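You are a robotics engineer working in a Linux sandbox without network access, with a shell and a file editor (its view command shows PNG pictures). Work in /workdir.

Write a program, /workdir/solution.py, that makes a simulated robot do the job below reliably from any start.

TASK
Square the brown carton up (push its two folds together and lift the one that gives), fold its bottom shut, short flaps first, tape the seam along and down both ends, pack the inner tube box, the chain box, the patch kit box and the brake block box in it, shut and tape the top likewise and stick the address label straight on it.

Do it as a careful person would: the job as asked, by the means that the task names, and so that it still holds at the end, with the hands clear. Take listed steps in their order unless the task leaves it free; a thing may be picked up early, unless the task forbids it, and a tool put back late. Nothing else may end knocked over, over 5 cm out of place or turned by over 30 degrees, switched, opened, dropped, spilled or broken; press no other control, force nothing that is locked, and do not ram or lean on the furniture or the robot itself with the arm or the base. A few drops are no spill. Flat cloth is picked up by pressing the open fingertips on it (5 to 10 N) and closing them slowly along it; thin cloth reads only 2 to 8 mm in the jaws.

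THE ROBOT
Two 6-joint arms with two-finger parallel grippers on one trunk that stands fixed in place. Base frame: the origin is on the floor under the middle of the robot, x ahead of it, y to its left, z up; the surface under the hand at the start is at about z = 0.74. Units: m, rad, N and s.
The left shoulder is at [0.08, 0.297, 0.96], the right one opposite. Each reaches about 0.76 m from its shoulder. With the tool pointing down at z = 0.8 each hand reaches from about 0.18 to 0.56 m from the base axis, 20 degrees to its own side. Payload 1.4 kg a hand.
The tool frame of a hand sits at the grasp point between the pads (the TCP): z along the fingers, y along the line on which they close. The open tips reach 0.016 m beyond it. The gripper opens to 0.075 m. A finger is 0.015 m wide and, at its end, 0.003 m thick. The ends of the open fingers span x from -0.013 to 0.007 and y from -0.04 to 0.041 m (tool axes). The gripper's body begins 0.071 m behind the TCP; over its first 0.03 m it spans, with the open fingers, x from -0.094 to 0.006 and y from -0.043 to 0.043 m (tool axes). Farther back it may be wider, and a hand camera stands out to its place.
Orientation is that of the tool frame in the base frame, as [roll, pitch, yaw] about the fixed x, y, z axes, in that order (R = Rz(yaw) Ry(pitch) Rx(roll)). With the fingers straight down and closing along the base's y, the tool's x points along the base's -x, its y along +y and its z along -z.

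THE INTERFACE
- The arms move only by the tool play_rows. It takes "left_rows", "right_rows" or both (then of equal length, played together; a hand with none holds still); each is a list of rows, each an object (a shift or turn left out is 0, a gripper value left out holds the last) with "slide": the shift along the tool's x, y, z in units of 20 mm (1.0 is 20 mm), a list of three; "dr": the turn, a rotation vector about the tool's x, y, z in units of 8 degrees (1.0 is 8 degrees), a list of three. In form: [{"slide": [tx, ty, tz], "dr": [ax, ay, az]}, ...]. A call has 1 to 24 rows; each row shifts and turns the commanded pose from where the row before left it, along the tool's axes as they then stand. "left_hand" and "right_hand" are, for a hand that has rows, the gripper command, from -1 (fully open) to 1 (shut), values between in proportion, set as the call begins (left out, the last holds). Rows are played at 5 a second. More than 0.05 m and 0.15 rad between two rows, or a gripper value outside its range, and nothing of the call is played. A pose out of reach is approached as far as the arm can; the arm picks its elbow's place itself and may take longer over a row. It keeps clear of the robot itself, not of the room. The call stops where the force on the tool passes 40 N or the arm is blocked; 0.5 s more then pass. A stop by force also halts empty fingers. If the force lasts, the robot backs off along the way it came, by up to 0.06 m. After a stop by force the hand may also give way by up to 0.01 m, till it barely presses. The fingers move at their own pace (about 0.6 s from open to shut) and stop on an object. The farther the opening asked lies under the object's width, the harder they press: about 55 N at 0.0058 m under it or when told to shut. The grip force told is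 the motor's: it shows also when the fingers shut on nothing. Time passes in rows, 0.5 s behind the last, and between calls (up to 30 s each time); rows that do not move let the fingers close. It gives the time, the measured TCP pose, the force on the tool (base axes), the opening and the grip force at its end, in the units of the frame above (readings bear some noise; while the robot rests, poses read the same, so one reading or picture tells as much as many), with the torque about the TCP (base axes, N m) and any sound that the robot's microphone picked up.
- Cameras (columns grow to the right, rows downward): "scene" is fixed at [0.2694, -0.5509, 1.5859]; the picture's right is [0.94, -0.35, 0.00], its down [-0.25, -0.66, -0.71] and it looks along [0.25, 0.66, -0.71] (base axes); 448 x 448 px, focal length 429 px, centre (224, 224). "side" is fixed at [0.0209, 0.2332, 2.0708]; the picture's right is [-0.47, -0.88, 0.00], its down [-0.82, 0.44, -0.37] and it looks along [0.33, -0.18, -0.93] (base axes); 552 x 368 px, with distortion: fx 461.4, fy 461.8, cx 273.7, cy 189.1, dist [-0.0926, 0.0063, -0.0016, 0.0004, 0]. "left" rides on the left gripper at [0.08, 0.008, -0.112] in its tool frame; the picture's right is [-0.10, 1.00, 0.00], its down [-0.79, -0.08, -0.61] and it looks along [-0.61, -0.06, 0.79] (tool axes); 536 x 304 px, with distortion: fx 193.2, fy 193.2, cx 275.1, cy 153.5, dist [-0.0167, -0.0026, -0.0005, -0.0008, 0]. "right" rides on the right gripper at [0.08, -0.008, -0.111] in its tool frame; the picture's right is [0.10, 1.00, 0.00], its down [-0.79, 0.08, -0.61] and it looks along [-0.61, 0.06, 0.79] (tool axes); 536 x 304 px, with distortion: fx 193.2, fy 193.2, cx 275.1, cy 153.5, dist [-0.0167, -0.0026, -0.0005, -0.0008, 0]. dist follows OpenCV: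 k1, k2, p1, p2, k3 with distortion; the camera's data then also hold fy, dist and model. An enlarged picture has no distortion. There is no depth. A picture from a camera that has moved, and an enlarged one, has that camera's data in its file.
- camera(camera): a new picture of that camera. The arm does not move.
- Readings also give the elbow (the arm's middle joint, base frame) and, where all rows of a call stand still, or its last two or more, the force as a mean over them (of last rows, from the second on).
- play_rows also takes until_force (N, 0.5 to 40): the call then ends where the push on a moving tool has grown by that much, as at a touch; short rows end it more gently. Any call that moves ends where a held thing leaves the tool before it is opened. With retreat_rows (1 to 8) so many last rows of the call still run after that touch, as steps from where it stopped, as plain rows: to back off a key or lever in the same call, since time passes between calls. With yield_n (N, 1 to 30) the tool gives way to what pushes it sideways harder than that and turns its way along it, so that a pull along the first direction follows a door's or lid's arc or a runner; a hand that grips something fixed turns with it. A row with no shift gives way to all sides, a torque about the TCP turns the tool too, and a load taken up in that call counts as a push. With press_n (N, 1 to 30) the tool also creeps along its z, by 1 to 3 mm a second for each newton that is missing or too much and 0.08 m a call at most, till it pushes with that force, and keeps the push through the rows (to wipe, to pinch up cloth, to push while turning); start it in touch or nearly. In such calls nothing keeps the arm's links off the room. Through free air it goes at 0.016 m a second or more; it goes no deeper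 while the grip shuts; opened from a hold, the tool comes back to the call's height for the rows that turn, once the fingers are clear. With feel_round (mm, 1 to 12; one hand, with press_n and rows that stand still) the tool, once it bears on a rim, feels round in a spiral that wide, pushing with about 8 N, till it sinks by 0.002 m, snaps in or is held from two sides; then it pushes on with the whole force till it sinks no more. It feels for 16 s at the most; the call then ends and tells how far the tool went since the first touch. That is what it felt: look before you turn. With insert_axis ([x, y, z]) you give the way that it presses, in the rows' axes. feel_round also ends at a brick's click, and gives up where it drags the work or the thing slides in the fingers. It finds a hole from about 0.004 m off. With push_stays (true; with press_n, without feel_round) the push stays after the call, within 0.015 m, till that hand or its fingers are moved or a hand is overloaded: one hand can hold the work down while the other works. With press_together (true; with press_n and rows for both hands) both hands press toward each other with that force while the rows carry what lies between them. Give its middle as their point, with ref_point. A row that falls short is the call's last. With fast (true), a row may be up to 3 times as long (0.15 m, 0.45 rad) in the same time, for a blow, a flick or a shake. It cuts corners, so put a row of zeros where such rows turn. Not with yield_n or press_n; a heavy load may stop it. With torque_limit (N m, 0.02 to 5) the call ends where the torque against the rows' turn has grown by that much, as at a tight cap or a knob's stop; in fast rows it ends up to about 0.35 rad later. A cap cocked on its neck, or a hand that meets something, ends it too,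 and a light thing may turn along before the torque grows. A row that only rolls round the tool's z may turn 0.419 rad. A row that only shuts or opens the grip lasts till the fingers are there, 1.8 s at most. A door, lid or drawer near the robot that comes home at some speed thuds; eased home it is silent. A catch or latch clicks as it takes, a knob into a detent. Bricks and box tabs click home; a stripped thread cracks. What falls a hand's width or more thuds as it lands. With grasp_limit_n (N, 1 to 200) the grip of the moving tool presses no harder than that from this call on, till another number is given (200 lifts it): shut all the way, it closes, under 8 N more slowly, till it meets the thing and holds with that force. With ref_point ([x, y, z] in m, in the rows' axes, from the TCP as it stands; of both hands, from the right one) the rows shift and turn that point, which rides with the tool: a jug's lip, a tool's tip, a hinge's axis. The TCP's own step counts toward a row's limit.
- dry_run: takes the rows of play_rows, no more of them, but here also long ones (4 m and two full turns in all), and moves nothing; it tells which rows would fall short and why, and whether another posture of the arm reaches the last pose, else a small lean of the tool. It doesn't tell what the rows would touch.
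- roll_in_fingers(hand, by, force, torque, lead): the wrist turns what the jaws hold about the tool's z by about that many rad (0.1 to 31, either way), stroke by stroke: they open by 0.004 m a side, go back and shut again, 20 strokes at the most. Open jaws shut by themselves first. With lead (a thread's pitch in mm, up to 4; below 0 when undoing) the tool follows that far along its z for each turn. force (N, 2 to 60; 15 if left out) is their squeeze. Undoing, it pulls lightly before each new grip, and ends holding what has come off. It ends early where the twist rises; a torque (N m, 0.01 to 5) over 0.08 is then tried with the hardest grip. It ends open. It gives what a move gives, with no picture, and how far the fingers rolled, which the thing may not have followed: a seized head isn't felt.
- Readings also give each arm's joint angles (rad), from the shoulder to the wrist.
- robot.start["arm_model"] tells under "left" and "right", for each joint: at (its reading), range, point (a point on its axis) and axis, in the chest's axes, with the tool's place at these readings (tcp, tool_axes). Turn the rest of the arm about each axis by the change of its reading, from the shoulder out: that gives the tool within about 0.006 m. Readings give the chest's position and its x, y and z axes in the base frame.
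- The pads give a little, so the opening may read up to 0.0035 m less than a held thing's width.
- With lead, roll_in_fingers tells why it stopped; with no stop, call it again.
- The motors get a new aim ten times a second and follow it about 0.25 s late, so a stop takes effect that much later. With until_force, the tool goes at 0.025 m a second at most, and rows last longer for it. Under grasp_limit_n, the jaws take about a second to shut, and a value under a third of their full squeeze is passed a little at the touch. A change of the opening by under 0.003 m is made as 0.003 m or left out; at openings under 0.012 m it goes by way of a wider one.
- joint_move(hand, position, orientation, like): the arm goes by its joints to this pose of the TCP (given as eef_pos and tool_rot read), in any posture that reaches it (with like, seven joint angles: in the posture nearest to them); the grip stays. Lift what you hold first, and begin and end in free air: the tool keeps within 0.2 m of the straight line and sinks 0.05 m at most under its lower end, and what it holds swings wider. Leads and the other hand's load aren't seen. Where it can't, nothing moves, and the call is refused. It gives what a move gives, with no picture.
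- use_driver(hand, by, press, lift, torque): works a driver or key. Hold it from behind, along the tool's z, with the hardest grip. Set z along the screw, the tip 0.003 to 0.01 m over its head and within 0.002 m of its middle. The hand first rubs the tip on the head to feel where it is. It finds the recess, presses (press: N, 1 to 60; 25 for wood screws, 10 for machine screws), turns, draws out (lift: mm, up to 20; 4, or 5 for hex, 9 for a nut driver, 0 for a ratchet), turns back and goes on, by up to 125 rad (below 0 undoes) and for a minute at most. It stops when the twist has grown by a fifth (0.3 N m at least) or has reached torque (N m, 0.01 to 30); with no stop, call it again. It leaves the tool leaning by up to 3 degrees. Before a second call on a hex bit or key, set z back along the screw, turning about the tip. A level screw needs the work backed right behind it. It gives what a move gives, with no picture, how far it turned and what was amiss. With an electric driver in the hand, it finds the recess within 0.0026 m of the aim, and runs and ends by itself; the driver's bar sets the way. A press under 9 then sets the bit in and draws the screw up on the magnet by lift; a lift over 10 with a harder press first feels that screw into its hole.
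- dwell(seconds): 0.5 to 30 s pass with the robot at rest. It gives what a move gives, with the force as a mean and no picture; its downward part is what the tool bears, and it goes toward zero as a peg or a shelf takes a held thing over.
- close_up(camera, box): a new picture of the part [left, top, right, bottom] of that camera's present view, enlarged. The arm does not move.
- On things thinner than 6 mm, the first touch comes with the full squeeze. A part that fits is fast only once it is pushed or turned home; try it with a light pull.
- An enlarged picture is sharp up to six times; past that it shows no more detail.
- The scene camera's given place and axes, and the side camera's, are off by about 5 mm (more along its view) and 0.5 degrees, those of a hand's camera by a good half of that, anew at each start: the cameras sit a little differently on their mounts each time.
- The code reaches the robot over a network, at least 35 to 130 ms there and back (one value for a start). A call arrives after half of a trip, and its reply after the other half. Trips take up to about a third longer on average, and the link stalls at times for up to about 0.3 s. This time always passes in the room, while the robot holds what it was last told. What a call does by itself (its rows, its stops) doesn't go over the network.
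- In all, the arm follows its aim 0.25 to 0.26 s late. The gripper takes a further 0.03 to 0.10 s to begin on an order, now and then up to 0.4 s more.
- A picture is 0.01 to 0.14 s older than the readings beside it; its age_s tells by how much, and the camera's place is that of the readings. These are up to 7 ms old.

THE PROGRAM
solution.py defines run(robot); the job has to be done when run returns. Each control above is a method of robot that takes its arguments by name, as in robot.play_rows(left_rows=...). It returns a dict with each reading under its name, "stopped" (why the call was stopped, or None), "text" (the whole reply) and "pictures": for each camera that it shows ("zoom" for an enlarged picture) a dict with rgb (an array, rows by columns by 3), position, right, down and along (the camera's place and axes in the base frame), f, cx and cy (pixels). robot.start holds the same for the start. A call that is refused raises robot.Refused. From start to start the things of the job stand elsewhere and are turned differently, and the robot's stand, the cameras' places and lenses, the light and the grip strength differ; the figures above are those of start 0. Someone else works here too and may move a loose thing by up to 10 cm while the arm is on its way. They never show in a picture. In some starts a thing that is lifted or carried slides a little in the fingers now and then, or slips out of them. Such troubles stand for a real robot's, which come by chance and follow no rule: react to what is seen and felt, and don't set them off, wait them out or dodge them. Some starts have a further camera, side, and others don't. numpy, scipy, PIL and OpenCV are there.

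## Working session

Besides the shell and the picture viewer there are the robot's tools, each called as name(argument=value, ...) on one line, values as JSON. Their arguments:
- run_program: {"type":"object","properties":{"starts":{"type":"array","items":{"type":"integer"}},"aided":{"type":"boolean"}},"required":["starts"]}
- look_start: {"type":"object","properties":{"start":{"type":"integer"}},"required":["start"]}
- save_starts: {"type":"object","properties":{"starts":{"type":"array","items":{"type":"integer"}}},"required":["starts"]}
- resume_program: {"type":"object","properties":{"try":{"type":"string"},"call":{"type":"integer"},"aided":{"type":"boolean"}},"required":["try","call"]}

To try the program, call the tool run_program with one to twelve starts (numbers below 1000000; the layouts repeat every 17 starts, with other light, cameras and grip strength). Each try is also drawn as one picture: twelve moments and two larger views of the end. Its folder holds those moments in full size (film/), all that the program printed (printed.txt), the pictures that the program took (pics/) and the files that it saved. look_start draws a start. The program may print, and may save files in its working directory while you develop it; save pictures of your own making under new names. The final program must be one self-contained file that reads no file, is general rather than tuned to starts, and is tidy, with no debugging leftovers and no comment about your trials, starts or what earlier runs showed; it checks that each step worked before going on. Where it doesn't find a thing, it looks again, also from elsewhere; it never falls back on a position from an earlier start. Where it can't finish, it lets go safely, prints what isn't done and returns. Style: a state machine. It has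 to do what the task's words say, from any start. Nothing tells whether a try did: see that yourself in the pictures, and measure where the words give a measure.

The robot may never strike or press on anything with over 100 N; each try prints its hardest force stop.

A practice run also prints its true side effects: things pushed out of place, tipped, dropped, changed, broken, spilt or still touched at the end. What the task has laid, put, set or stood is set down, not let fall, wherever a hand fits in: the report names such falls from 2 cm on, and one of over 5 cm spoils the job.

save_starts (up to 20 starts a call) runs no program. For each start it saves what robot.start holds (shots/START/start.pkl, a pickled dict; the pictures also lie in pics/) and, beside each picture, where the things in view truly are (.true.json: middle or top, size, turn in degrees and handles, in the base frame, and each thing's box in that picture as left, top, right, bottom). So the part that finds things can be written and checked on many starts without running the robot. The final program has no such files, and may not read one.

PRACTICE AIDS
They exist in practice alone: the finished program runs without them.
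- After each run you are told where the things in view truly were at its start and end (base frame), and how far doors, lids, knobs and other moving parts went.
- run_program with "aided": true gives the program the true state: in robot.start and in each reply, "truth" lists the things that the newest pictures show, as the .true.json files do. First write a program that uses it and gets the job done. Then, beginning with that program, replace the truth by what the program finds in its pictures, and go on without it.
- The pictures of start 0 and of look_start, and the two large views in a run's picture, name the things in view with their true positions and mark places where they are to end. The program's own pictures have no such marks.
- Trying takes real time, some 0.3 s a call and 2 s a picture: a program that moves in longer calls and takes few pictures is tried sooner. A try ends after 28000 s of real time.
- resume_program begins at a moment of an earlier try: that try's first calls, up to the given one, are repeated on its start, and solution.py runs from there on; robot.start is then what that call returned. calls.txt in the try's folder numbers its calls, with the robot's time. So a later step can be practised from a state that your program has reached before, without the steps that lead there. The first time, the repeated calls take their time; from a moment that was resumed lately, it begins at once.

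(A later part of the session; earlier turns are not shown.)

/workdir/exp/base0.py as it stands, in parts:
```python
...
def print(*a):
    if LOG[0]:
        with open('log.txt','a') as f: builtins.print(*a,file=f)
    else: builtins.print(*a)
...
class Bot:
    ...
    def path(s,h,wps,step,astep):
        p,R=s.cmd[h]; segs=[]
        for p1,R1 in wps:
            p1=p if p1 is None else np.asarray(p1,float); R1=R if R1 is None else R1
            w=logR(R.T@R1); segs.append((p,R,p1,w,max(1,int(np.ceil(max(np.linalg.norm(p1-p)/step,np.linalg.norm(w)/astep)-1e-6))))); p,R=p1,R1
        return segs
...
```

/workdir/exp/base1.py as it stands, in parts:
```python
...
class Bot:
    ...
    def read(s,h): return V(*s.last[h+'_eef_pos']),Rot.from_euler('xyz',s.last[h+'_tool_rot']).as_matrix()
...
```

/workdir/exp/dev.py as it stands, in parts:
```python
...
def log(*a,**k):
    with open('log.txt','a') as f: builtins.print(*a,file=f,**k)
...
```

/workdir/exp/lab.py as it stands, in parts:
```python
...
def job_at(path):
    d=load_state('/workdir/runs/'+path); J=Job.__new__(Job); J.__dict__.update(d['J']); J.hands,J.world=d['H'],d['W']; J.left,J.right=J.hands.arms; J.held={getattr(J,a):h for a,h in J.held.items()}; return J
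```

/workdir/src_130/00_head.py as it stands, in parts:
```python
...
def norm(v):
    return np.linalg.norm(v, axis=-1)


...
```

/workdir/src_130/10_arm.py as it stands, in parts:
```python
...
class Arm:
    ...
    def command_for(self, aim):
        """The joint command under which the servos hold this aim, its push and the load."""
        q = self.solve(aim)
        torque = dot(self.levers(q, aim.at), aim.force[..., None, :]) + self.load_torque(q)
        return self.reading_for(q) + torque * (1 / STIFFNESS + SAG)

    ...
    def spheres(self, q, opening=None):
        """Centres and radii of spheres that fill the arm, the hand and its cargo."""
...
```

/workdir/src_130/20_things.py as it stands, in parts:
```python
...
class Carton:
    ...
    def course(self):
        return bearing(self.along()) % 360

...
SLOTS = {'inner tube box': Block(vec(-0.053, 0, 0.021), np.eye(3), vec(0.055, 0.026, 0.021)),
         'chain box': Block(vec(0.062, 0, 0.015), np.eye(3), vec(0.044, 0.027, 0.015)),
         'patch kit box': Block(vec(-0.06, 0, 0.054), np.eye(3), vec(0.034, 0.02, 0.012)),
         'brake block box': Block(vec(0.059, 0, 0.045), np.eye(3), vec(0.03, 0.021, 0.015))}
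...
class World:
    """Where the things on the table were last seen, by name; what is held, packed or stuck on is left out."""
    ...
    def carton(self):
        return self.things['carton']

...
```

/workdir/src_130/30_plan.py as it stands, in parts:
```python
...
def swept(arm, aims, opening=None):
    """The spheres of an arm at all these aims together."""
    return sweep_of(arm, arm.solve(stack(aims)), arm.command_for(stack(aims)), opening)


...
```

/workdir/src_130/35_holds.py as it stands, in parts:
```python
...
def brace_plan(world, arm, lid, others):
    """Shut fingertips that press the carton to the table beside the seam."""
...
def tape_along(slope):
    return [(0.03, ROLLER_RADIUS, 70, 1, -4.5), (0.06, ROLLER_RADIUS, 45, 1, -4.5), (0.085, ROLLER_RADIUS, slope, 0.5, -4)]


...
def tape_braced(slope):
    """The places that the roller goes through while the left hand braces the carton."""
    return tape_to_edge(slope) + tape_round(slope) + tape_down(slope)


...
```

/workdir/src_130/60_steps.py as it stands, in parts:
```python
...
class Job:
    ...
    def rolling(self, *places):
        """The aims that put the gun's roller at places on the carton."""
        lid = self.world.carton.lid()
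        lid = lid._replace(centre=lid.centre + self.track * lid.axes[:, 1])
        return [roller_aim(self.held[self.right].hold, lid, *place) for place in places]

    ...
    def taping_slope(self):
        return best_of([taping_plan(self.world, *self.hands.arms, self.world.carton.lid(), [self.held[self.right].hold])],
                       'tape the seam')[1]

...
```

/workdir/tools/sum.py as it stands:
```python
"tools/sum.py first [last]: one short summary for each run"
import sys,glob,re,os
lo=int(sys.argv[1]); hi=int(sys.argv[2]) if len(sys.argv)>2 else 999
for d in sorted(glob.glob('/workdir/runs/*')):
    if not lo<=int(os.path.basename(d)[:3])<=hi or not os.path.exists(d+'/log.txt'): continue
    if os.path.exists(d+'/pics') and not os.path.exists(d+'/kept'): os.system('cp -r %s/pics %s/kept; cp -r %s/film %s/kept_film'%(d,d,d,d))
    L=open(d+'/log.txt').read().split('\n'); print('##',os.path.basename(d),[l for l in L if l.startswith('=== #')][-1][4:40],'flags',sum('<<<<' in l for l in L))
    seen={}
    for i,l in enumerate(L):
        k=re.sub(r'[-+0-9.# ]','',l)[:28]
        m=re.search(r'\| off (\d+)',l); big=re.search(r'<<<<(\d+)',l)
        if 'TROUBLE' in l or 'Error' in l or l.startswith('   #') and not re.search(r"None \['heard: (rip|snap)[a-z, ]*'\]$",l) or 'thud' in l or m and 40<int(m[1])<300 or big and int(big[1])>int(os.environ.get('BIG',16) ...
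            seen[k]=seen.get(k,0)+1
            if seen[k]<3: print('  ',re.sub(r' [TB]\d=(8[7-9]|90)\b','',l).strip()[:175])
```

run_program(starts=[143,144,145,146,155], aided=true)

```text
start 143: the program ran to its end; ended at 1845 s after 1182 calls; force stops 0; side effects: none; picture: runs/130_start143/film.png
truly, at the start (base frame, m): brown carton middle [0.493, -0.073, 0.742], turned -73.0 degrees; inner tube box middle [0.381, 0.166, 0.761], turned -51.0 degrees; brown carton inside top [0.45, -0.086, 0.823], turned -73.0 degrees; chain box middle [0.415, 0.295, 0.755], turned 63.0 degrees; patch kit box middle [0.601, 0.179, 0.752], turned 151.0 degrees; brake block box middle [0.617, 0.287, 0.755], turned 61.0 degrees; address label middle [0.704, 0.212, 0.815], turned -88.0 degrees; brown carton left bottom flap middle [0.4, -0.069, 0.748], turned to 0.0 degrees (shut 90.0, open 0.0); brown carton front bottom flap middle [0.405, -0.099, 0.742], turned to 0.0 degrees (shut 90.0, open 0.0); brown carton left wall middle [0.484, -0.044, 0.748], turned to 2.0 degrees (shut 90.0, open 0.0); brown carton back bottom flap middle [0.451, -0.252, 0.751], turned to 0.0 degrees (shut 90.0, open 0.0); brown carton left top flap middle [0.568, -0.019, 0.748], turned to 0.0 degrees (shut 90.0, open 0.0); brown carton back wall middle [0.538, -0.226, 0.751], turned to 178.0 degrees (shut 90.0, open 0.0); brown carton front top flap middle [0.58, -0.047, 0.742], turned to 0.0 degrees (shut 90.0, open 0.0)
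truly, at the end (base frame, m): brown carton middle [0.497, -0.096, 0.792], turned -94.0 degrees; inner tube box middle [0.409, -0.144, 0.768], turned -93.0 degrees; brown carton inside top [0.415, -0.09, 0.748], turned -94.0 degrees; chain box middle [0.422, -0.028, 0.762], turned 86.0 degrees; patch kit box middle [0.41, -0.153, 0.801], turned 85.0 degrees; brake block box middle [0.42, -0.029, 0.792], turned 87.0 degrees; address label middle [0.377, -0.096, 0.845], turned 177.0 degrees; brown carton right top flap middle [0.409, -0.163, 0.839], turned to 90.0 degrees (shut 90.0, open 0.0); brown carton back top flap middle [0.374, -0.091, 0.843], turned to 90.3 degrees (shut 90.0, open 0.0); brown carton right wall middle [0.407, -0.203, 0.792], turned to 88.2 degrees (shut 90.0, open 0.0)
truly, parts that move: brown carton left bottom flap turns from 90 (shut) to 0 (open) degrees: 0 at the start, -8.3 to 118 on the way, 89.7 at the end; brown carton front bottom flap turns from 90 (shut) to 0 (open) degrees: 0 at the start, 0 to 90.3 on the way, 90 at the end; brown carton left wall turns from 90 (shut) to 0 (open) degrees: 2 at the start, 2 to 135 on the way, 88.2 at the end; brown carton back bottom flap turns from 90 (shut) to 0 (open) degrees: 0 at the start, -1.8 to 90.3 on the way, 90 at the end; brown carton left top flap turns from 90 (shut) to 0 (open) degrees: 0 at the start, 0 to 109.3 on the way, 90 at the end; brown carton back wall turns from 90 (shut) to 0 (open) degrees: 178 at the start, 45 to 178 on the way, 91.8 at the end; brown carton front top flap turns from 90 (shut) to 0 (open) degrees: 0 at the start, -2.1 to 90.3 on the way, 90.2 at the end; brown carton back top flap turns from 90 (shut) to 0 (open) degrees: 0 at the start, -0.5 to 90.3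 on the way, 90.3 at the end
tape_far_end: no posture serves to put the gun down
Done.

start 144: the program ran to its end; ended at 1738 s after 1117 calls; force stops 0; side effects: none; picture: runs/130_start144/film.png
truly, at the start (base frame, m): brown carton middle [0.4, -0.04, 0.742], turned -90.0 degrees; inner tube box middle [0.32, 0.155, 0.761], turned 2.0 degrees; brown carton inside top [0.355, -0.04, 0.823], turned -90.0 degrees; chain box middle [0.34, 0.314, 0.755], turned 165.0 degrees; patch kit box middle [0.45, 0.15, 0.752], turned -93.0 degrees; brake block box middle [0.573, 0.039, 0.755], turned -144.0 degrees; address label middle [0.575, 0.19, 0.815], turned -90.0 degrees; brown carton left bottom flap middle [0.313, -0.01, 0.748], turned to 0.0 degrees (shut 90.0, open 0.0); brown carton front bottom flap middle [0.309, -0.04, 0.742], turned to 0.0 degrees (shut 90.0, open 0.0); brown carton left wall middle [0.4, -0.01, 0.748], turned to 2.0 degrees (shut 90.0, open 0.0); brown carton back bottom flap middle [0.309, -0.2, 0.751], turned to 0.0 degrees (shut 90.0, open 0.0); brown carton right bottom flap middle [0.312, -0.23, 0.745], turned to -0.0 degrees (shut 90.0, open 0.0); brown carton back wall middle [0.4, -0.2, 0.751], turned to 178.0 degrees (shut 90.0, open 0.0); brown carton left top flap middle [0.487, -0.01, 0.748], turned to 0.0 degrees (shut 90.0, open 0.0); brown carton front top flap middle [0.491, -0.04, 0.742], turned to 0.0 degrees (shut 90.0, open 0.0); brown carton right wall middle [0.4, -0.23, 0.745], turned to 2.0 degrees (shut 90.0, open 0.0)
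truly, at the end (base frame, m): brown carton middle [0.473, -0.093, 0.792], turned -94.0 degrees; inner tube box middle [0.39, -0.142, 0.768], turned 87.0 degrees; brown carton inside top [0.391, -0.088, 0.748], turned -94.0 degrees; chain box middle [0.396, -0.031, 0.762], turned -95.0 degrees; patch kit box middle [0.389, -0.151, 0.801], turned 86.0 degrees; brake block box middle [0.398, -0.034, 0.792], turned 84.0 degrees; address label middle [0.35, -0.096, 0.845], turned 177.0 degrees; brown carton right top flap middle [0.385, -0.161, 0.839], turned to 90.0 degrees (shut 90.0, open 0.0); brown carton back top flap middle [0.35, -0.089, 0.843], turned to 90.2 degrees (shut 90.0, open 0.0); brown carton right wall middle [0.383, -0.201, 0.792], turned to 88.4 degrees (shut 90.0, open 0.0); brown carton front top flap middle [0.432, -0.091, 0.843], turned to 90.2 degrees (shut 90.0, open 0.0)
truly, parts that move: brown carton left bottom flap turns from 90 (shut) to 0 (open) degrees: 0 at the start, 0 to 117.8 on the way, 89.7 at the end; brown carton front bottom flap turns from 90 (shut) to 0 (open) degrees: 0 at the start, -0.7 to 90.3 on the way, 90 at the end; brown carton left wall turns from 90 (shut) to 0 (open) degrees: 2 at the start, 2 to 135 on the way, 88.4 at the end; brown carton back bottom flap turns from 90 (shut) to 0 (open) degrees: 0 at the start, 0 to 90.3 on the way, 90 at the end; brown carton right bottom flap turns from 90 (shut) to 0 (open) degrees: -0 at the start, -6.4 to 113.1 on the way, 89.7 at the end; brown carton back wall turns from 90 (shut) to 0 (open) degrees: 178 at the start, 45 to 178 on the way, 91.6 at the end; brown carton left top flap turns from 90 (shut) to 0 (open) degrees: 0 at the start, 0 to 108.1 on the way,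 90 at the end; brown carton front top flap turns from 90 (shut) to 0 (open) degrees: 0 at the start, -1.5 to 90.3 on the way, 90.2 at the end
tape: a move was cut short: stopped in row 21 (right hand): the held thing left the tool; the commanded pose is now the measured one
Done.

start 145: the program ran to its end; ended at 1683 s after 1065 calls; force stops 0; side effects: none; picture: runs/130_start145/film.png
truly, at the start (base frame, m): brown carton middle [0.471, -0.118, 0.742], turned -71.0 degrees; inner tube box middle [0.377, 0.124, 0.761], turned 0.0 degrees; brown carton inside top [0.429, -0.133, 0.823], turned -71.0 degrees; chain box middle [0.375, 0.28, 0.755], turned 84.0 degrees; patch kit box middle [0.514, 0.212, 0.752], turned -20.0 degrees; brake block box middle [0.479, 0.097, 0.755], turned -176.0 degrees; address label middle [0.632, 0.19, 0.815], turned -67.0 degrees; brown carton left bottom flap middle [0.379, -0.118, 0.748], turned to 0.0 degrees (shut 90.0, open 0.0); brown carton front bottom flap middle [0.385, -0.148, 0.742], turned to 0.0 degrees (shut 90.0, open 0.0); brown carton left wall middle [0.461, -0.09, 0.748], turned to 2.0 degrees (shut 90.0, open 0.0); brown carton back bottom flap middle [0.437, -0.299, 0.751], turned to 0.0 degrees (shut 90.0, open 0.0); brown carton left top flap middle [0.544, -0.061, 0.748], turned to 0.0 degrees (shut 90.0, open 0.0); brown carton front top flap middle [0.557, -0.088, 0.742], turned to 0.0 degrees (shut 90.0, open 0.0); brown carton back wall middle [0.523, -0.269, 0.751], turned to 178.0 degrees (shut 90.0, open 0.0); brown carton right bottom flap middle [0.45, -0.326, 0.745], turned to -0.0 degrees (shut 90.0, open 0.0); brown carton right wall middle [0.533, -0.298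, 0.745], turned to 2.0 degrees (shut 90.0, open 0.0)
truly, at the end (base frame, m): brown carton middle [0.472, -0.091, 0.792], turned -94.0 degrees; inner tube box middle [0.388, -0.141, 0.768], turned -93.0 degrees; brown carton inside top [0.391, -0.086, 0.748], turned -94.0 degrees; chain box middle [0.396, -0.023, 0.762], turned -95.0 degrees; patch kit box middle [0.385, -0.147, 0.801], turned -93.0 degrees; brake block box middle [0.394, -0.028, 0.792], turned -94.0 degrees; address label middle [0.35, -0.097, 0.845], turned 177.0 degrees; brown carton right top flap middle [0.386, -0.158, 0.839], turned to 90.0 degrees (shut 90.0, open 0.0); brown carton back top flap middle [0.35, -0.085, 0.843], turned to 90.3 degrees (shut 90.0, open 0.0); brown carton right wall middle [0.384, -0.198, 0.792], turned to 89.2 degrees (shut 90.0, open 0.0); brown carton front top flap middle [0.432, -0.088, 0.843], turned to 90.2 degrees (shut 90.0, open 0.0)
truly, parts that move: brown carton left bottom flap turns from 90 (shut) to 0 (open) degrees: 0 at the start, -5.4 to 109.8 on the way, 89.7 at the end; brown carton front bottom flap turns from 90 (shut) to 0 (open) degrees: 0 at the start, 0 to 90.3 on the way, 90 at the end; brown carton left wall turns from 90 (shut) to 0 (open) degrees: 2 at the start, 2 to 135 on the way, 89.2 at the end; brown carton back bottom flap turns from 90 (shut) to 0 (open) degrees: 0 at the start, -3 to 90.3 on the way, 90 at the end; brown carton left top flap turns from 90 (shut) to 0 (open) degrees: 0 at the start, 0 to 110.2 on the way, 90 at the end; brown carton front top flap turns from 90 (shut) to 0 (open) degrees: 0 at the start, -3.7 to 90.3 on the way, 90.2 at the end; brown carton back wall turns from 90 (shut) to 0 (open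) degrees: 178 at the start, 45 to 178 on the way, 90.8 at the end; brown carton right bottom flap turns from 90 (shut) to 0 (open) degrees: -0 at the start, -6.5 to 111.3 on the way, 89.7 at the end
Done.

start 146: the program ran to its end; ended at 1643 s after 998 calls; force stops 0; side effects: none; picture: runs/130_start146/film.png
truly, at the start (base frame, m): brown carton middle [0.288, -0.08, 0.742], turned -76.0 degrees; inner tube box middle [0.262, 0.168, 0.761], turned -89.0 degrees; brown carton inside top [0.245, -0.091, 0.823], turned -76.0 degrees; chain box middle [0.236, 0.305, 0.755], turned -55.0 degrees; patch kit box middle [0.407, 0.226, 0.752], turned 143.0 degrees; brake block box middle [0.432, 0.349, 0.755], turned 50.0 degrees; address label middle [0.521, 0.244, 0.815], turned -90.0 degrees; brown carton left wall middle [0.281, -0.051, 0.748], turned to 2.0 degrees (shut 90.0, open 0.0); brown carton left bottom flap middle [0.196, -0.072, 0.748], turned to 0.0 degrees (shut 90.0, open 0.0); brown carton front bottom flap middle [0.2, -0.102, 0.742], turned to 0.0 degrees (shut 90.0, open 0.0); brown carton left top flap middle [0.366, -0.029, 0.748], turned to 0.0 degrees (shut 90.0, open 0.0); brown carton front top flap middle [0.377, -0.057, 0.742], turned to 0.0 degrees (shut 90.0, open 0.0); brown carton back wall middle [0.328, -0.235, 0.751], turned to 178.0 degrees (shut 90.0, open 0.0); brown carton back bottom flap middle [0.24, -0.257, 0.751], turned to 0.0 degrees (shut 90.0, open 0.0); brown carton back top flap middle [0.417, -0.212, 0.751], turned to 0.0 degrees (shut 90.0, open 0.0); brown carton right wall middle [0.336, -0.264, 0.745], turned to 2.0 degrees (shut 90.0, open 0.0)
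truly, at the end (base frame, m): brown carton middle [0.471, -0.101, 0.792], turned -95.0 degrees; inner tube box middle [0.383, -0.147, 0.768], turned -94.0 degrees; chain box middle [0.396, -0.039, 0.762], turned 83.0 degrees; patch kit box middle [0.384, -0.16, 0.801], turned 85.0 degrees; address label middle [0.343, -0.103, 0.845], turned 175.0 degrees; brown carton right top flap middle [0.382, -0.166, 0.839], turned to 90.0 degrees (shut 90.0, open 0.0); brown carton back top flap middle [0.348, -0.093, 0.843], turned to 90.3 degrees (shut 90.0, open 0.0); brown carton right wall middle [0.379, -0.207, 0.792], turned to 88.7 degrees (shut 90.0, open 0.0); brown carton front top flap middle [0.431, -0.097, 0.843], turned to 90.2 degrees (shut 90.0, open 0.0)
truly, parts that move: brown carton left wall turns from 90 (shut) to 0 (open) degrees: 2 at the start, 2 to 135 on the way, 88.7 at the end; brown carton left bottom flap turns from 90 (shut) to 0 (open) degrees: 0 at the start, -0.8 to 112.2 on the way, 89.7 at the end; brown carton front bottom flap turns from 90 (shut) to 0 (open) degrees: 0 at the start, -1.3 to 90.3 on the way, 90 at the end; brown carton left top flap turns from 90 (shut) to 0 (open) degrees: 0 at the start, 0 to 108.7 on the way, 90 at the end; brown carton front top flap turns from 90 (shut) to 0 (open) degrees: 0 at the start, -0.5 to 90.3 on the way, 90.2 at the end; brown carton back wall turns from 90 (shut) to 0 (open) degrees: 178 at the start, 45 to 178 on the way, 91.3 at the end; brown carton back bottom flap turns from 90 (shut) to 0 (open) degrees: 0 at the start, -0.5 to 90.3 on the way, 90 at the end; brown carton back top flap turns from 90 (shut) to 0 (open) degrees: 0 at the start, -0.6 to 90.3 on the way, 90.3 at the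 end
Done.

start 155: the program ran to its end; ended at 2336 s after 1439 calls; force stops 0; side effects: spares gun is still touched; picture: runs/130_start155/film.png
truly, at the start (base frame, m): brown carton middle [0.331, 0.069, 0.742], turned -80.0 degrees; inner tube box middle [0.252, 0.461, 0.761], turned 144.0 degrees; brown carton inside top [0.287, 0.061, 0.823], turned -80.0 degrees; chain box middle [0.337, 0.337, 0.755], turned 15.0 degrees; patch kit box middle [0.362, 0.244, 0.752], turned -83.0 degrees; brake block box middle [0.231, 0.276, 0.755], turned -29.0 degrees; address label middle [0.513, 0.328, 0.815], turned -89.0 degrees; brown carton left bottom flap middle [0.239, 0.082, 0.748], turned to 0.0 degrees (shut 90.0, open 0.0); brown carton front bottom flap middle [0.241, 0.052, 0.742], turned to 0.0 degrees (shut 90.0, open 0.0); brown carton left wall middle [0.325, 0.098, 0.748], turned to 2.0 degrees (shut 90.0, open 0.0); brown carton back bottom flap middle [0.269, -0.105, 0.751], turned to 0.0 degrees (shut 90.0, open 0.0); brown carton back wall middle [0.359, -0.089, 0.751], turned to 178.0 degrees (shut 90.0, open 0.0); brown carton left top flap middle [0.411, 0.114, 0.748], turned to 0.0 degrees (shut 90.0, open 0.0); brown carton front top flap middle [0.42, 0.085, 0.742], turned to 0.0 degrees (shut 90.0, open 0.0); brown carton back top flap middle [0.449, -0.072, 0.751], turned to 0.0 degrees (shut 90.0, open 0.0); label feeder middle [0.539, 0.328, 0.777], turned -89.0 degrees
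truly, at the end (base frame, m): brown carton middle [0.465, -0.103, 0.792], turned -98.0 degrees; inner tube box middle [0.381, -0.142, 0.768], turned -96.0 degrees; brown carton inside top [0.384, -0.092, 0.748], turned -98.0 degrees; chain box middle [0.392, -0.034, 0.762], turned 81.0 degrees; patch kit box middle [0.381, -0.152, 0.801], turned -96.0 degrees; brake block box middle [0.392, -0.036, 0.792], turned -99.0 degrees; address label middle [0.513, 0.328, 0.815], turned -89.0 degrees; brown carton back top flap middle [0.342, -0.091, 0.843], turned to 90.2 degrees (shut 90.0, open 0.0); brown carton left top flap middle [0.394, -0.024, 0.839], turned to 90.0 degrees (shut 90.0, open 0.0); brown carton back wall middle [0.302, -0.086, 0.792], turned to 91.7 degrees (shut 90.0, open 0.0); red tape gun middle [0.419, 0.104, 0.98], turned -97.0 degrees; brown carton front top flap middle [0.424, -0.098, 0.843], turned to 90.0 degrees (shut 90.0, open 0.0); brown carton right top flap middle [0.373, -0.165, 0.839], turned to 90.0 degrees (shut 90.0, open 0.0); brown carton back bottom flap middle [0.342, -0.091, 0.742], turned to 90.0 degrees (shut 90.0, open 0.0); brown carton left wall middle [0.398, 0.016, 0.792], turned to 88.3 degrees (shut 90.0, open 0.0); brown carton left bottom flap middle [0.394, -0.024, 0.745], turned to 89.7 degrees (shut 90.0, open 0.0)
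truly, parts that move: brown carton left bottom flap turns from 90 (shut) to 0 (open) degrees: 0 at the start, 0 to 111.7 on the way, 89.7 at the end; brown carton front bottom flap turns from 90 (shut) to 0 (open) degrees: 0 at the start, -1.5 to 90.3 on the way, 90 at the end; brown carton left wall turns from 90 (shut) to 0 (open) degrees: 2 at the start, 2 to 135 on the way, 88.3 at the end; brown carton back bottom flap turns from 90 (shut) to 0 (open) degrees: 0 at the start, -1.5 to 90.3 on the way, 90 at the end; brown carton back wall turns from 90 (shut) to 0 (open) degrees: 178 at the start, 45 to 178 on the way, 91.7 at the end; brown carton left top flap turns from 90 (shut) to 0 (open) degrees: 0 at the start, 0 to 109.9 on the way, 90 at the end; brown carton front top flap turns from 90 (shut) to 0 (open) degrees: 0 at the start, -1 to 90.3 on the way, 90 at the end; brown carton back top flap turns from 90 (shut) to 0 (open) degrees: 0 at the start, 0 to 90.3 on the way, 90.2 at the end
pack: no posture serves to pack the inner tube box
tape_far_end: a move was cut short: left hand out of reach, approached as far as the arm can: row 13 (row 13: the arm would meet the other arm; short 
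tape_far_end: a move was cut short: left hand out of reach, approached as far as the arm can: row 14 (row 14: the arm would meet the other arm; short 
tape_far_end: a move was cut short: left hand out of reach, approached as far as the arm can: row 9 (row 9: the arm would meet the other arm; short by
tape_far_end: a move was cut short: left hand out of reach, approached as far as the arm can: row 8 (row 8: the arm would meet the other arm; short by
take_stock: the left arm has no free way
take_stock: the left arm has no free way
take_stock: the left arm has no free way
```

```bash
cd /workdir; python3 tools/sum.py 130 | cut -c1-220 | head -60
```

```text
## 130_start143 #1178 finish t=1836 cpu=178  flags 30
   #66 take_in brake block box [0.607 0.289 0.755] -115 | off 611 slrl 5.27/0.58 2s -10 +2 +0 yaw+4.1 <<<<17
   #66 take_in brake block box [0.607 0.289 0.755] -115 | off 0 slrl 6.15/0.36 2s -10 +2 +0 yaw+4.3 <<<<17
   TROUBLE no posture serves to put the gun down #848 ['tape_far_end:2690', 'put_down:2258', 'best_of:649']
   #868 put_down gun [ 0.459 -0.492  0.769] 32 | off 49 sr 1.71/0.13 0s -6 +3 +0 yaw+2.4 <<<<11
   #873 None ['left hand out of reach, approached as far as the arm can: row 16 (row 16: the arm would meet the other arm; short by 0.005 m and 0.017 rad)']
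## 130_start144 #1114 finish t=1733 cpu=180  flags 18
   #492 None ["left hand out of reach, approached as far as the arm can: row 1 (row 1: the arm can't take that pose from this posture; short by 0.0 m and 0.07 rad)"]
   #658 None ["left hand out of reach, approached as far as the arm can: row 1 (row 1: the arm can't take that pose from this posture; short by 0.0 m and 0.052 rad)"]
   #850 stopped in row 21 (right hand): the held thing left the tool; the commanded pose is now the measured one []
   TROUBLE a move was cut short: stopped in row 21 (right hand): the held thing left the tool; the commanded pose is now the measured one #852 ['tape:2655', 'approach:2206', 'tra
## 130_start145 #1062 finish t=1677 cpu=166  flags 3
   #624 None ["left hand out of reach, approached as far as the arm can: row 1 (row 1: the arm can't take that pose from this posture; short by 0.0 m and 0.052 rad)"]
   #741 None ["left hand out of reach, approached as far as the arm can: row 1 (row 1: the arm can't take that pose from this posture; short by 0.0 m and 0.052 rad)"]
## 130_start146 #995 finish t=1637 cpu=426  flags 24
   #592 None ["right hand out of reach, approached as far as the arm can: row 1 (row 1: the arm can't take that pose from this posture; short by 0.0 m and 0.052 rad)"]
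## 130_start155 #1437 take_stock t=2333 cpu=251  flags 27
   TROUBLE no posture serves to pack the inner tube box #473 ['pack:2783', 'plan:2779', 'best_of:649']
   #533 take_box inner tube box [0.239 0.414 0.761] -37 | off 58 sl 2.38/0.03 0s -4 +4 +0 yaw+1.1
   #948 None ['left hand out of reach, approached as far as the arm can: row 13 (row 13: the arm would meet the other arm; short by 0.006 m and 0.017 rad)']
   TROUBLE a move was cut short: left hand out of reach, approached as far as the arm can: row 13 (row 13: the arm would meet the other arm; short by 0.006 m and 0.017 rad) #950 
   #1098 None ['left hand out of reach, approached as far as the arm can: row 14 (row 14: the arm would meet the other arm; short by 0.004 m and 0.017 rad)']
   TROUBLE a move was cut short: left hand out of reach, approached as far as the arm can: row 14 (row 14: the arm would meet the other arm; short by 0.004 m and 0.017 rad) #1100
   TROUBLE the left arm has no free way #1435 ['take_stock:2142', 'let_go:2288', 'stand_back:2219', 'travel:1448', 'find_route:698']
   TROUBLE the left arm has no free way #1437 ['take_stock:2142', 'let_go:2288', 'stand_back:2219', 'travel:1448', 'find_route:698']
```

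```bash
cd /workdir; source tools/f.sh; grep -n "TROUBLE" -A2 runs/130_start155/log.txt | sed -n 4,24p | sed 's/out of reach, approached as far as the arm can//' | cut -c1-330; grep -n "^def brace_plan" -A22 src/35_holds.py; cat exp/lab.py | cut -c1-260
```

```text
--
178:TROUBLE a move was cut short: left hand : row 13 (row 13: the arm would meet the other arm; short by 0.006 m and 0.017 rad) #950 ['tape_far_end:2676', 'move:1382']
179-l [ 0.33  -0.14   0.861] err [0 0 0] dq [-0.1  0.3  0.1  0.4  0.5  0.1] F [-0.4 -1.  -2.8] w 0.0000
180-r [0.422 0.169 0.952] err [0 0 0] dq [ 0.  -0.1  0.1 -0.2 -0.   0.3] F [-0.1  0.1 -2.2] w 0.0218
--
220:TROUBLE a move was cut short: left hand : row 14 (row 14: the arm would meet the other arm; short by 0.004 m and 0.017 rad) #1100 ['tape_far_end:2676', 'move:1382']
221-l [ 0.33 -0.14  0.86] err [0 0 0] dq [-0.1  0.5  0.1  1.   0.9  0.2] F [-0.5 -0.8 -3.5] w 0.0000
222-r [0.423 0.168 0.953] err [0 0 0] dq [ 0.   0.1 -0.  -0.3 -0.  -0.1] F [-0.2  0.1 -2.1] w 0.0218
--
266:TROUBLE a move was cut short: left hand : row 9 (row 9: the arm would meet the other arm; short by 0.005 m and 0.017 rad) #1283 ['tape_far_end:2676', 'move:1382']
267-l [ 0.337 -0.066  0.862] err [0 0 0] dq [ 0.   0.4 -0.1  0.2  0.   0.1] F [-0.  -0.1 -1.8] w 0.0000
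268-r [0.419 0.16  0.968] err [0 0 0] dq [ 0.   0.   0.1 -0.1 -0.1  0.1] F [-0.2  0.1 -2.3] w 0.0218
--
308:TROUBLE a move was cut short: left hand : row 8 (row 8: the arm would meet the other arm; short by 0.006 m and 0.017 rad) #1433 ['tape_far_end:2676', 'move:1382']
309-l [ 0.337 -0.067  0.862] err [0 0 0] dq [-0.1  0.2  0.2 -0.1  0.2 -0.1] F [ 0.1 -0.2 -1.9] w 0.0000
310-r [0.419 0.16  0.966] err [0 0 0] dq [ 0.   0.  -0.  -0.6 -0.1  0. ] F [-0.1  0.1 -1.9] w 0.0218
--
313:TROUBLE the left arm has no free way #1435 ['take_stock:2142', 'let_go:2288', 'stand_back:2219', 'travel:1448', 'find_route:698']
314-l [ 0.337 -0.066  0.864] err [0 1 2] dq [-0.  -0.2  0.   0.3 -0.4  0.4] F [-0.4  0.1  0.9] w 0.0000
315-r [0.437 0.173 0.988] err [0 0 1] dq [ 0.1  0.3 -0.8  1.2 -0.1 -2.7] F [-0.5 -0.1 -0.4] w 0.0218
--
303:def brace_plan(world, arm, lid, others):
304-    """Shut fingertips that press the carton to the table beside the seam."""
305-    index, along, across = grid(np.arange(len(STEEP)), (-0.06, -0.02, 0.02, 0.06), (-0.048, 0.048))
306-    point = lid.centre + np.c_[along, -across] @ lid.axes[:, :2].T
307-    cost = 3 * np.abs(along - 0.02) + 2 * (1 + STEEP[index, 2, 2])
308-    return choose(arm, [Stage(touch_aims(point + above * UP, -UP, STEEP[index], force), world.around(), cost, others)
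309-                        for above, force in ((0.025, 0), (0, 13))], 0, rigid=True)
310-
311-
312-def gun_hold(lean, flipped):
313-    """A hold on the gun's handle, in the gun's frame; flipped, the hand camera looks over the roll."""
314-    along = -0.06 if flipped else 0.001 * lean - 0.082
315-    return Aim(vec(along, HANDLE[1], -0.002), turn(LEFT, -lean) @ DOWN @ turn(UP, 180 * flipped))
316-
317-
318-def roller_aim(hold, lid, along, height, slope, ahead=0.0, up=0.0):
319-    """The gun's roller at a place in the seam's plane, with the gun sloping down to it from its handle."""
320-    axes = axes_from(LEFT, -vec(np.cos(slope * DEG), 0, np.sin(slope * DEG))) @ hold.axes
321-    return placed(Aim(vec(along, 0, height), axes, (ROLLER - hold.point) @ hold.axes, vec(ahead, 0, up)), lid)
322-
323-
324-# Places of the roller, as (along the seam, over the lid, slope of the gun, push along the seam, push upward).
325-WALL_RUN, WALL_DEPTH = LENGTH / 2 + BOARD + ROLLER_RADIUS, 0.045
exec(open('/workdir/exp/replay.py').read())
mock_eyes(); MOCK=True
def world_of(n):
    os.environ['LAY']=str(n); r=Rb(); r.start=pickle.load(open('/workdir/shots/%d/start.pkl'%(n%17),'rb')); H=Hands(r); W=World(); E=Eyes.__new__(Eyes); E.hands,E.world=H,W; H.travel=lambda *a:0; E.survey(); return H,W
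def standing(W,x=.395,y=-.08,u=86,shut=True):
    c=Carton(ZERO,np.eye(3),90,{(s,e):90*(e<0 or shut) for s in range(4) for e in(1,-1)}).resting().at(vec(x,y),u); W.things['carton']=c; return c
exec(open('/workdir/exp/why.py').read()); log=print
def job_at(path):
    d=load_state('/workdir/runs/'+path); J=Job.__new__(Job); J.__dict__.update(d['J']); J.hands,J.world=d['H'],d['W']; J.left,J.right=J.hands.arms; J.held={getattr(J,a):h for a,h in J.held.items()}; return J
```

```bash
cd /workdir; sed -n 152,184p runs/130_start155/log.txt | cut -c1-170; sed -n 2676p solution.py; grep -h "meet the other arm" runs/1[1-3]*/log.txt | grep -c TROUBLE;  grep "meet the other arm" runs/1[1-3]*/log.txt | grep TROUBLE | sed 's/:TROUBLE.*short by/ /' | cut -c1-140
```

```text
#872 pinch carton 0.380 -0.093 0.792 u83 z1.00 th88 T0=89 B0=90 B1=90 T2=87 B2=90 T3=63 B3=90 | off 2 slr 3.67/0.15 1s -2 +2 +0 yaw+1.0 th+1 T0+3 
#881 fold_long_flaps carton 0.381 -0.094 0.792 u83 z1.00 th88 T0=89 B0=90 T1=27 B1=90 T2=87 B2=90 T3=64 B3=90 | off 1 slr 4.18/0.13 1s -2 +2 +0 yaw+0.7 th+0  
=== #881 hold_seam t=1337 cpu=169 
#898 hold_seam carton 0.383 -0.095 0.792 u82 z1.00 th88 T0=90 B0=90 T1=90 B1=90 T2=90 B2=90 T3=90 B3=90 | off 4 slr 4.92/0.12 1s -1 +2 +0 yaw+0.3 th+1  
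=== #898 tape t=1359 cpu=170 
#908 take_gun gun [ 0.388 -0.422  0.769] 41 | off 2 slr 3.22/0.29 0s +2 +4 +0 yaw+3.5 <<<<9
#919 tape carton 0.383 -0.095 0.792 u82 z1.00 th88 T0=90 B0=90 T1=90 B1=90 T2=90 B2=90 T3=90 B3=90 | off 2 sl 3.98/0.10 1s -1 +4 +0 yaw-0.2 th+2  
#920 held gun slid [-0.  0.  2.] [ 0.   3.9 -1.5] +1 +5 +3 yaw-4.0 tilt-1.5 | +4 +6 +1 yaw+16.6 tilt+2.3 |
   #925 None ['heard: rip, rip']
   roll #925 [-0.126 -0.02  79.     4.     0.   ] [-121.   -4.  -15.]
   roll #926 [-0.126 -0.003 79.     2.5    0.   ] [-120.   -4.    5.]
   roll #927 [-0.121  0.003 79.     2.5    0.   ] [-116.   -4.    8.]
   #928 None ['heard: rip']
   roll #928 [-0.116  0.009 79.     2.5    0.   ] [-105.   -5.   15.]
   roll #929 [-0.111  0.015 79.     2.5    0.   ] [-86.  -5.  22.]
   #930 None ['heard: rip, rip']
   roll #930 [-0.015  0.012 92.     1.    -4.5  ] [-9.  0. 13.]
=== #930 tape_far_end t=1411 cpu=179 
#934 confirm carton 0.383 -0.095 0.792 u82 z1.00 th88 T0=90 B0=90 T1=90 B1=90 T2=90 B2=90 T3=90 B3=90 | off 3 sl 3.13/0.04 0s -1 +2 +0 yaw-0.8 th+0  
   #937 None ['heard: rip, rip, rip']
   #938 None ['heard: rip']
   #939 None ['heard: rip']
   roll #939 [ 0.085  0.012 20.     0.5   -4.   ] [87.  1. 10.]
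#947 tape_far_end carton 0.383 -0.094 0.792 u82 z1.00 th88 T0=90 B0=90 T1=90 B1=90 T2=90 B2=90 T3=90 B3=90 | off 2 sl 3.53/0.05 0s -1 +2 +0 yaw+0.6 th+1  
   #948 None ['left hand out of reach, approached as far as the arm can: row 13 (row 13: the arm would meet the other arm; short by 0.006 m and 0.017 rad)']
PRINT tape_far_end: a move was cut short: left hand out of reach, approached as far as the arm can: row 13 (row 13: the arm would meet the other arm; short by 0.006 m and
TROUBLE a move was cut short: left hand out of reach, approached as far as the arm can: row 13 (row 13: the arm would meet the other arm; short by 0.006 m and 0.017 rad) 
l [ 0.33  -0.14   0.861] err [0 0 0] dq [-0.1  0.3  0.1  0.4  0.5  0.1] F [-0.4 -1.  -2.8] w 0.0000
r [0.422 0.169 0.952] err [0 0 0] dq [ 0.  -0.1  0.1 -0.2 -0.   0.3] F [-0.1  0.1 -2.2] w 0.0218
=== #950 take_stock t=1447 cpu=180 
   #955 None ['heard: snap']
#959 held gun slid [-2. -1. -0.] [-0.1  2.8 -0.7] +5 +0 +3 yaw+0.1 tilt-0.6 | +8 +0 -1 yaw-0.6 tilt+1.9 |
   felt 16.4
        hands.move({left: [shifted(brace, ZERO), brace]}, step=0.006)
9
runs/111_start113/log.txt  0.004 m and 0.017 rad) #1102 ['tape_far_end:2476', '_roll:2906', 'roll:2418', 'move:1293']
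runs/117_start121/log.txt  0.01 m and 0.0 rad) #306 ['tape_far_end:2561', 'move:1331']
runs/117_start122/log.txt  0.007 m and 0.035 rad) #309 ['tape_far_end:2558', '_roll:2988', 'roll:2497', 'move:1331']
runs/117_start147/log.txt  0.009 m and 0.0 rad) #460 ['tape_far_end:2561', 'move:1331']
runs/118_start128/log.txt  0.013 m and 0.017 rad) #332 ['tape_far_end:2579', 'stand_back:2119', 'travel:1404', 'move:1342']
runs/130_start155/log.txt  0.006 m and 0.017 rad) #950 ['tape_far_end:2676', 'move:1382']
runs/130_start155/log.txt  0.004 m and 0.017 rad) #1100 ['tape_far_end:2676', 'move:1382']
runs/130_start155/log.txt  0.005 m and 0.017 rad) #1283 ['tape_far_end:2676', 'move:1382']
runs/130_start155/log.txt  0.006 m and 0.017 rad) #1433 ['tape_far_end:2676', 'move:1382']
```

View /workdir/runs/130_start155/film.png

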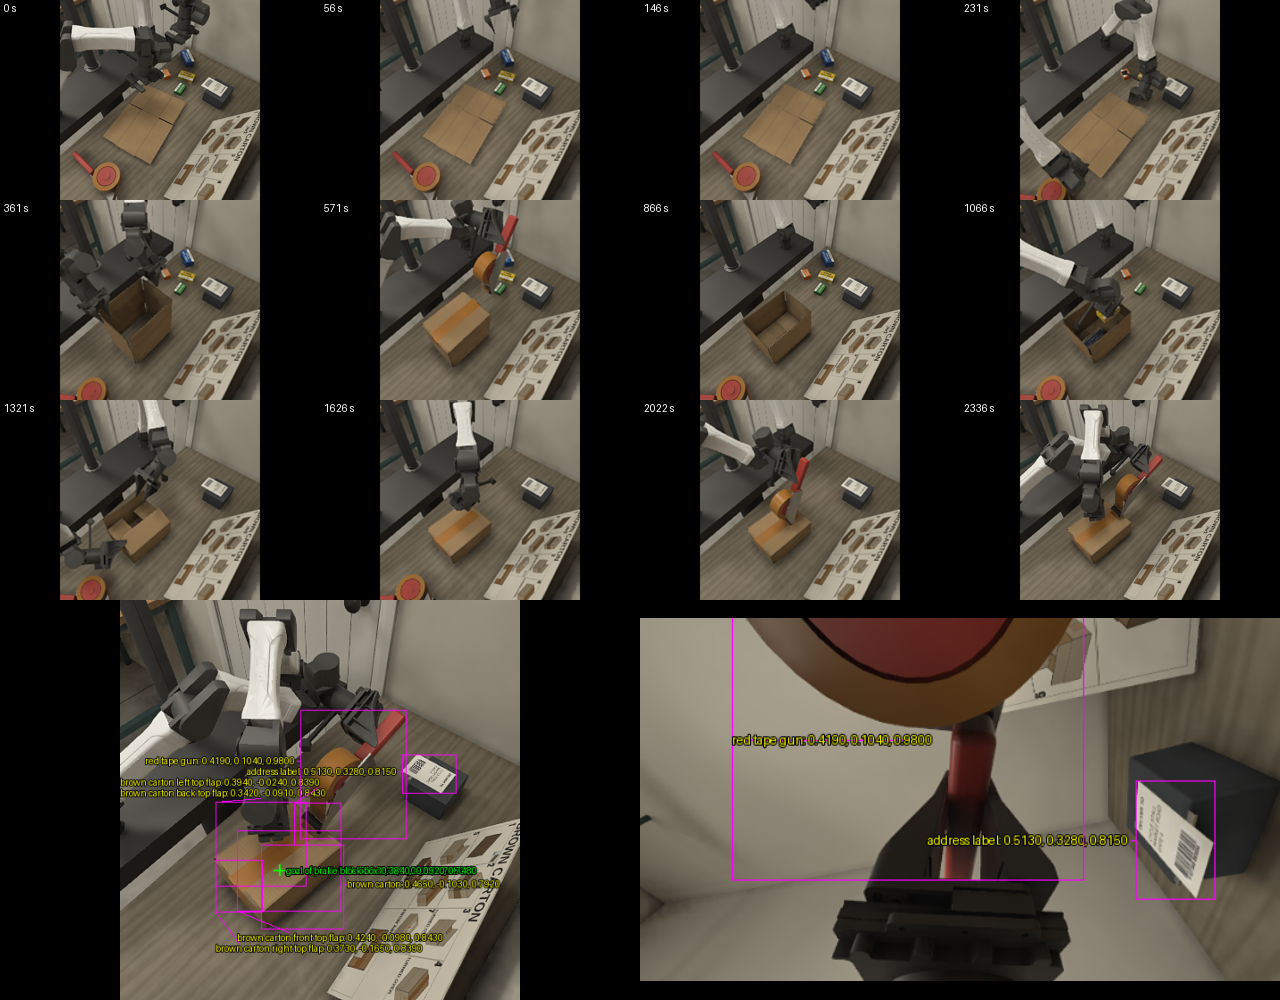

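```bash
cd /workdir; cat > /tmp/t.py <<'EOF'
exec(open('/workdir/exp/lab.py').read())
World.slots=dict(SLOTS)
NAMES_=['wm1','wm2','wl','f0','f.2','f.4','f.6','f.8','elb','u.3','u.6']
def nm(i,n): return NAMES_[i-(n-11)] if i>=n-11 else 'hand%d'%i
for run in sorted(glob.glob('/workdir/runs/130_*')+glob.glob('/workdir/runs/125_*')+['/workdir/runs/117_start121','/workdir/runs/117_start122','/workdir/runs/117_start147']):
    L=open(run+'/log.txt').read().split('=== #')
    for part in L:
        if part.split()[1:2]!=['tape_far_end']: continue
        n=int(part.split()[0]); j=job_at(os.path.basename(run)+'/state%d.pkl'%n); l,r=j.hands.arms; slope=j.taping_slope(); R=j.rolling(*tape_braced(slope))
        (over,br),cost=brace_plan(j.world,l,j.world.carton.lid(),swept(r,R)); a,ra=l.spheres(l.command_for(br),0); out=[]
        for aim in j.rolling(tape_along(slope)[-1])+R:
            b,rb=r.spheres(r.command_for(aim)); d=norm((a-l.shift)[:,None]-(b-r.shift))-ra[:,None]-rb; i,k=np.unravel_index(d.argmin(),d.shape); out.append((round(d.min()*1e3),nm(i,len(ra)),nm(k,len(rb))))
        lid=j.world.carton.lid()
        print(os.path.basename(run)[-3:],n,'u%.0f x%.3f'%(j.world.carton.course(),lid.centre[0]),'slope',slope,'cost %.1f'%cost,((br.point-lid.centre)@lid.axes)[:2],out[0],min(out),'MEET' if 'other arm' in part else '')
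EOF
OMP_NUM_THREADS=1 python3 /tmp/t.py
```

```text
121 284 u82 x0.400 slope 10 cost 1.7 [0.02  0.048] (20, 'u.3', 'wl') (19, 'hand9', 'hand47') MEET
121 759 u83 x0.389 slope 20 cost 1.1 [0.02  0.048] (19, 'u.3', 'wl') (18, 'hand8', 'hand47') 
121 937 u83 x0.390 slope 20 cost 1.2 [0.02  0.048] (22, 'f.6', 'f.8') (18, 'hand9', 'hand47') 
121 1050 u84 x0.389 slope 20 cost 1.4 [0.02  0.048] (20, 'u.3', 'wl') (16, 'u.3', 'wm2') 
122 291 u80 x0.393 slope 5 cost 1.1 [-0.02   0.048] (20, 'u.3', 'wl') (20, 'u.3', 'wl') MEET
122 473 u83 x0.386 slope 0 cost 1.1 [0.02  0.048] (31, 'f.4', 'f.8') (26, 'f.4', 'f.8') 
122 970 u84 x0.395 slope 20 cost 77.0 [0.02  0.048] (17, 'u.3', 'wl') (14, 'u.3', 'wm2') 
147 438 u85 x0.400 slope 5 cost 0.9 [-0.02   0.048] (26, 'u.3', 'wl') (25, 'hand25', 'hand47') MEET
134 283 u89 x0.406 slope 0 cost 0.8 [-0.02   0.048] (38, 'f.4', 'f.8') (34, 'hand37', 'elb') 
134 718 u84 x0.407 slope 20 cost 1.0 [0.02  0.048] (27, 'elb', 'f.6') (19, 'hand25', 'hand39') 
135 418 u89 x0.385 slope 0 cost 0.9 [-0.02   0.048] (31, 'f.4', 'f.8') (26, 'hand38', 'f.2') 
135 866 u90 x0.395 slope 20 cost 1.0 [0.02  0.048] (21, 'elb', 'f.6') (18, 'elb', 'f.6') 
138 305 u89 x0.392 slope 0 cost 1.7 [-0.02   0.048] (26, 'f.4', 'f.8') (19, 'u.6', 'wl') 
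138 419 u89 x0.391 slope 0 cost 2.1 [0.02  0.048] (19, 'f.4', 'f.8') (16, 'f.4', 'f.8') 
138 896 u84 x0.382 slope 20 cost 1.2 [0.02  0.048] (24, 'u.3', 'wm2') (17, 'hand9', 'hand47') 
138 1007 u84 x0.381 slope 25 cost 77.1 [0.02  0.048] (14, 'u.3', 'wl') (14, 'u.3', 'wl') 
138 1140 u84 x0.382 slope 25 cost 78.5 [-0.02   0.048] (13, 'hand37', 'hand47') (10, 'hand37', 'hand47') 
138 1251 u86 x0.384 slope 15 cost 0.5 [0.02  0.048] (28, 'u.6', 'wl') (23, 'u.6', 'wl') 
138 1364 u84 x0.382 slope 20 cost 0.9 [0.02  0.048] (25, 'f.6', 'f.8') (22, 'f.6', 'f.8') 
138 1609 u84 x0.383 slope 20 cost 1.2 [0.02  0.048] (25, 'f.6', 'f.8') (21, 'u.3', 'wm2') 
138 1719 u84 x0.383 slope 20 cost 0.8 [0.02  0.048] (25, 'f.6', 'f.8') (22, 'f.6', 'f.8') 
138 1840 u84 x0.383 slope 20 cost 1.4 [0.02  0.048] (20, 'u.3', 'wm2') (16, 'u.3', 'wm2') 
139 314 u90 x0.403 slope 0 cost 1.4 [0.02  0.048] (24, 'f.4', 'f.8') (19, 'hand2', 'hand49') 
139 796 u84 x0.388 slope 20 cost 77.5 [-0.02   0.048] (20, 'f.4', 'f.8') (16, 'f.4', 'f.6') 
140 278 u90 x0.391 slope 0 cost 0.8 [0.02  0.048] (33, 'f.4', 'f.8') (26, 'f.4', 'f.8') 
140 780 u87 x0.390 slope 25 cost 1.6 [0.02  0.048] (26, 'u.3', 'wl') (26, 'u.3', 'wl') 
141 328 u87 x0.392 slope 0 cost 0.4 [0.02  0.048] (26, 'elb', 'f.6') (24, 'elb', 'f.6') 
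141 914 u86 x0.389 slope 20 cost 1.1 [0.02  0.048] (25, 'f.6', 'f.8') (19, 'hand38', 'hand37') 
142 287 u87 x0.392 slope 0 cost 0.2 [0.02  0.048] (30, 'u.3', 'wl') (28, 'hand37', 'elb') 
142 737 u88 x0.387 slope 20 cost 0.3 [0.02  0.048] (26, 'u.3', 'wl') (26, 'u.3', 'wl') 
143 335 u89 x0.409 slope 0 cost 0.8 [-0.02   0.048] (39, 'f.4', 'f.8') (28, 'hand37', 'elb') 
143 817 u86 x0.409 slope 20 cost 1.4 [0.02  0.048] (16, 'elb', 'f.6') (16, 'elb', 'f.6') 
143 1011 u86 x0.409 slope 20 cost 1.4 [0.02  0.048] (17, 'elb', 'f.6') (16, 'elb', 'f.6') 
144 323 u89 x0.389 slope 0 cost 1.1 [0.02  0.048] (30, 'hand4', 'hand49') (19, 'hand15', 'hand49') 
144 958 u85 x0.386 slope 20 cost 0.6 [0.02  0.048] (31, 'f.6', 'f.8') (22, 'hand9', 'hand47') 
145 348 u89 x0.399 slope 0 cost 0.3 [0.02  0.048] (28, 'elb', 'f.6') (26, 'elb', 'f.6') 
145 483 u89 x0.396 slope 0 cost 0.5 [0.02  0.048] (35, 'f.4', 'f.8') (29, 'f.4', 'f.8') 
145 909 u86 x0.385 slope 25 cost 1.5 [-0.02   0.048] (24, 'u.3', 'wl') (24, 'hand36', 'hand40') 
146 355 u89 x0.395 slope 0 cost 1.0 [0.02  0.048] (29, 'f.4', 'f.8') (21, 'f.4', 'f.8') 
146 836 u86 x0.385 slope 20 cost 0.8 [0.02  0.048] (21, 'f.6', 'f.8') (19, 'f.6', 'f.8') 
155 335 u86 x0.387 slope 0 cost 0.9 [0.02  0.048] (23, 'u.3', 'wl') (20, 'hand3', 'hand49') 
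155 930 u82 x0.382 slope 20 cost 2.2 [-0.06   0.048] (17, 'elb', 'f.6') (16, 'u.3', 'wm2') MEET
155 1080 u82 x0.382 slope 20 cost 2.3 [-0.06   0.048] (18, 'elb', 'f.6') (16, 'u.3', 'wm2') MEET
155 1264 u82 x0.382 slope 25 cost 76.9 [0.02  0.048] (14, 'f.6', 'f.8') (14, 'f.6', 'f.8') MEET
155 1414 u82 x0.382 slope 25 cost 76.9 [0.02  0.048] (14, 'f.6', 'f.8') (14, 'f.6', 'f.6') MEET
```

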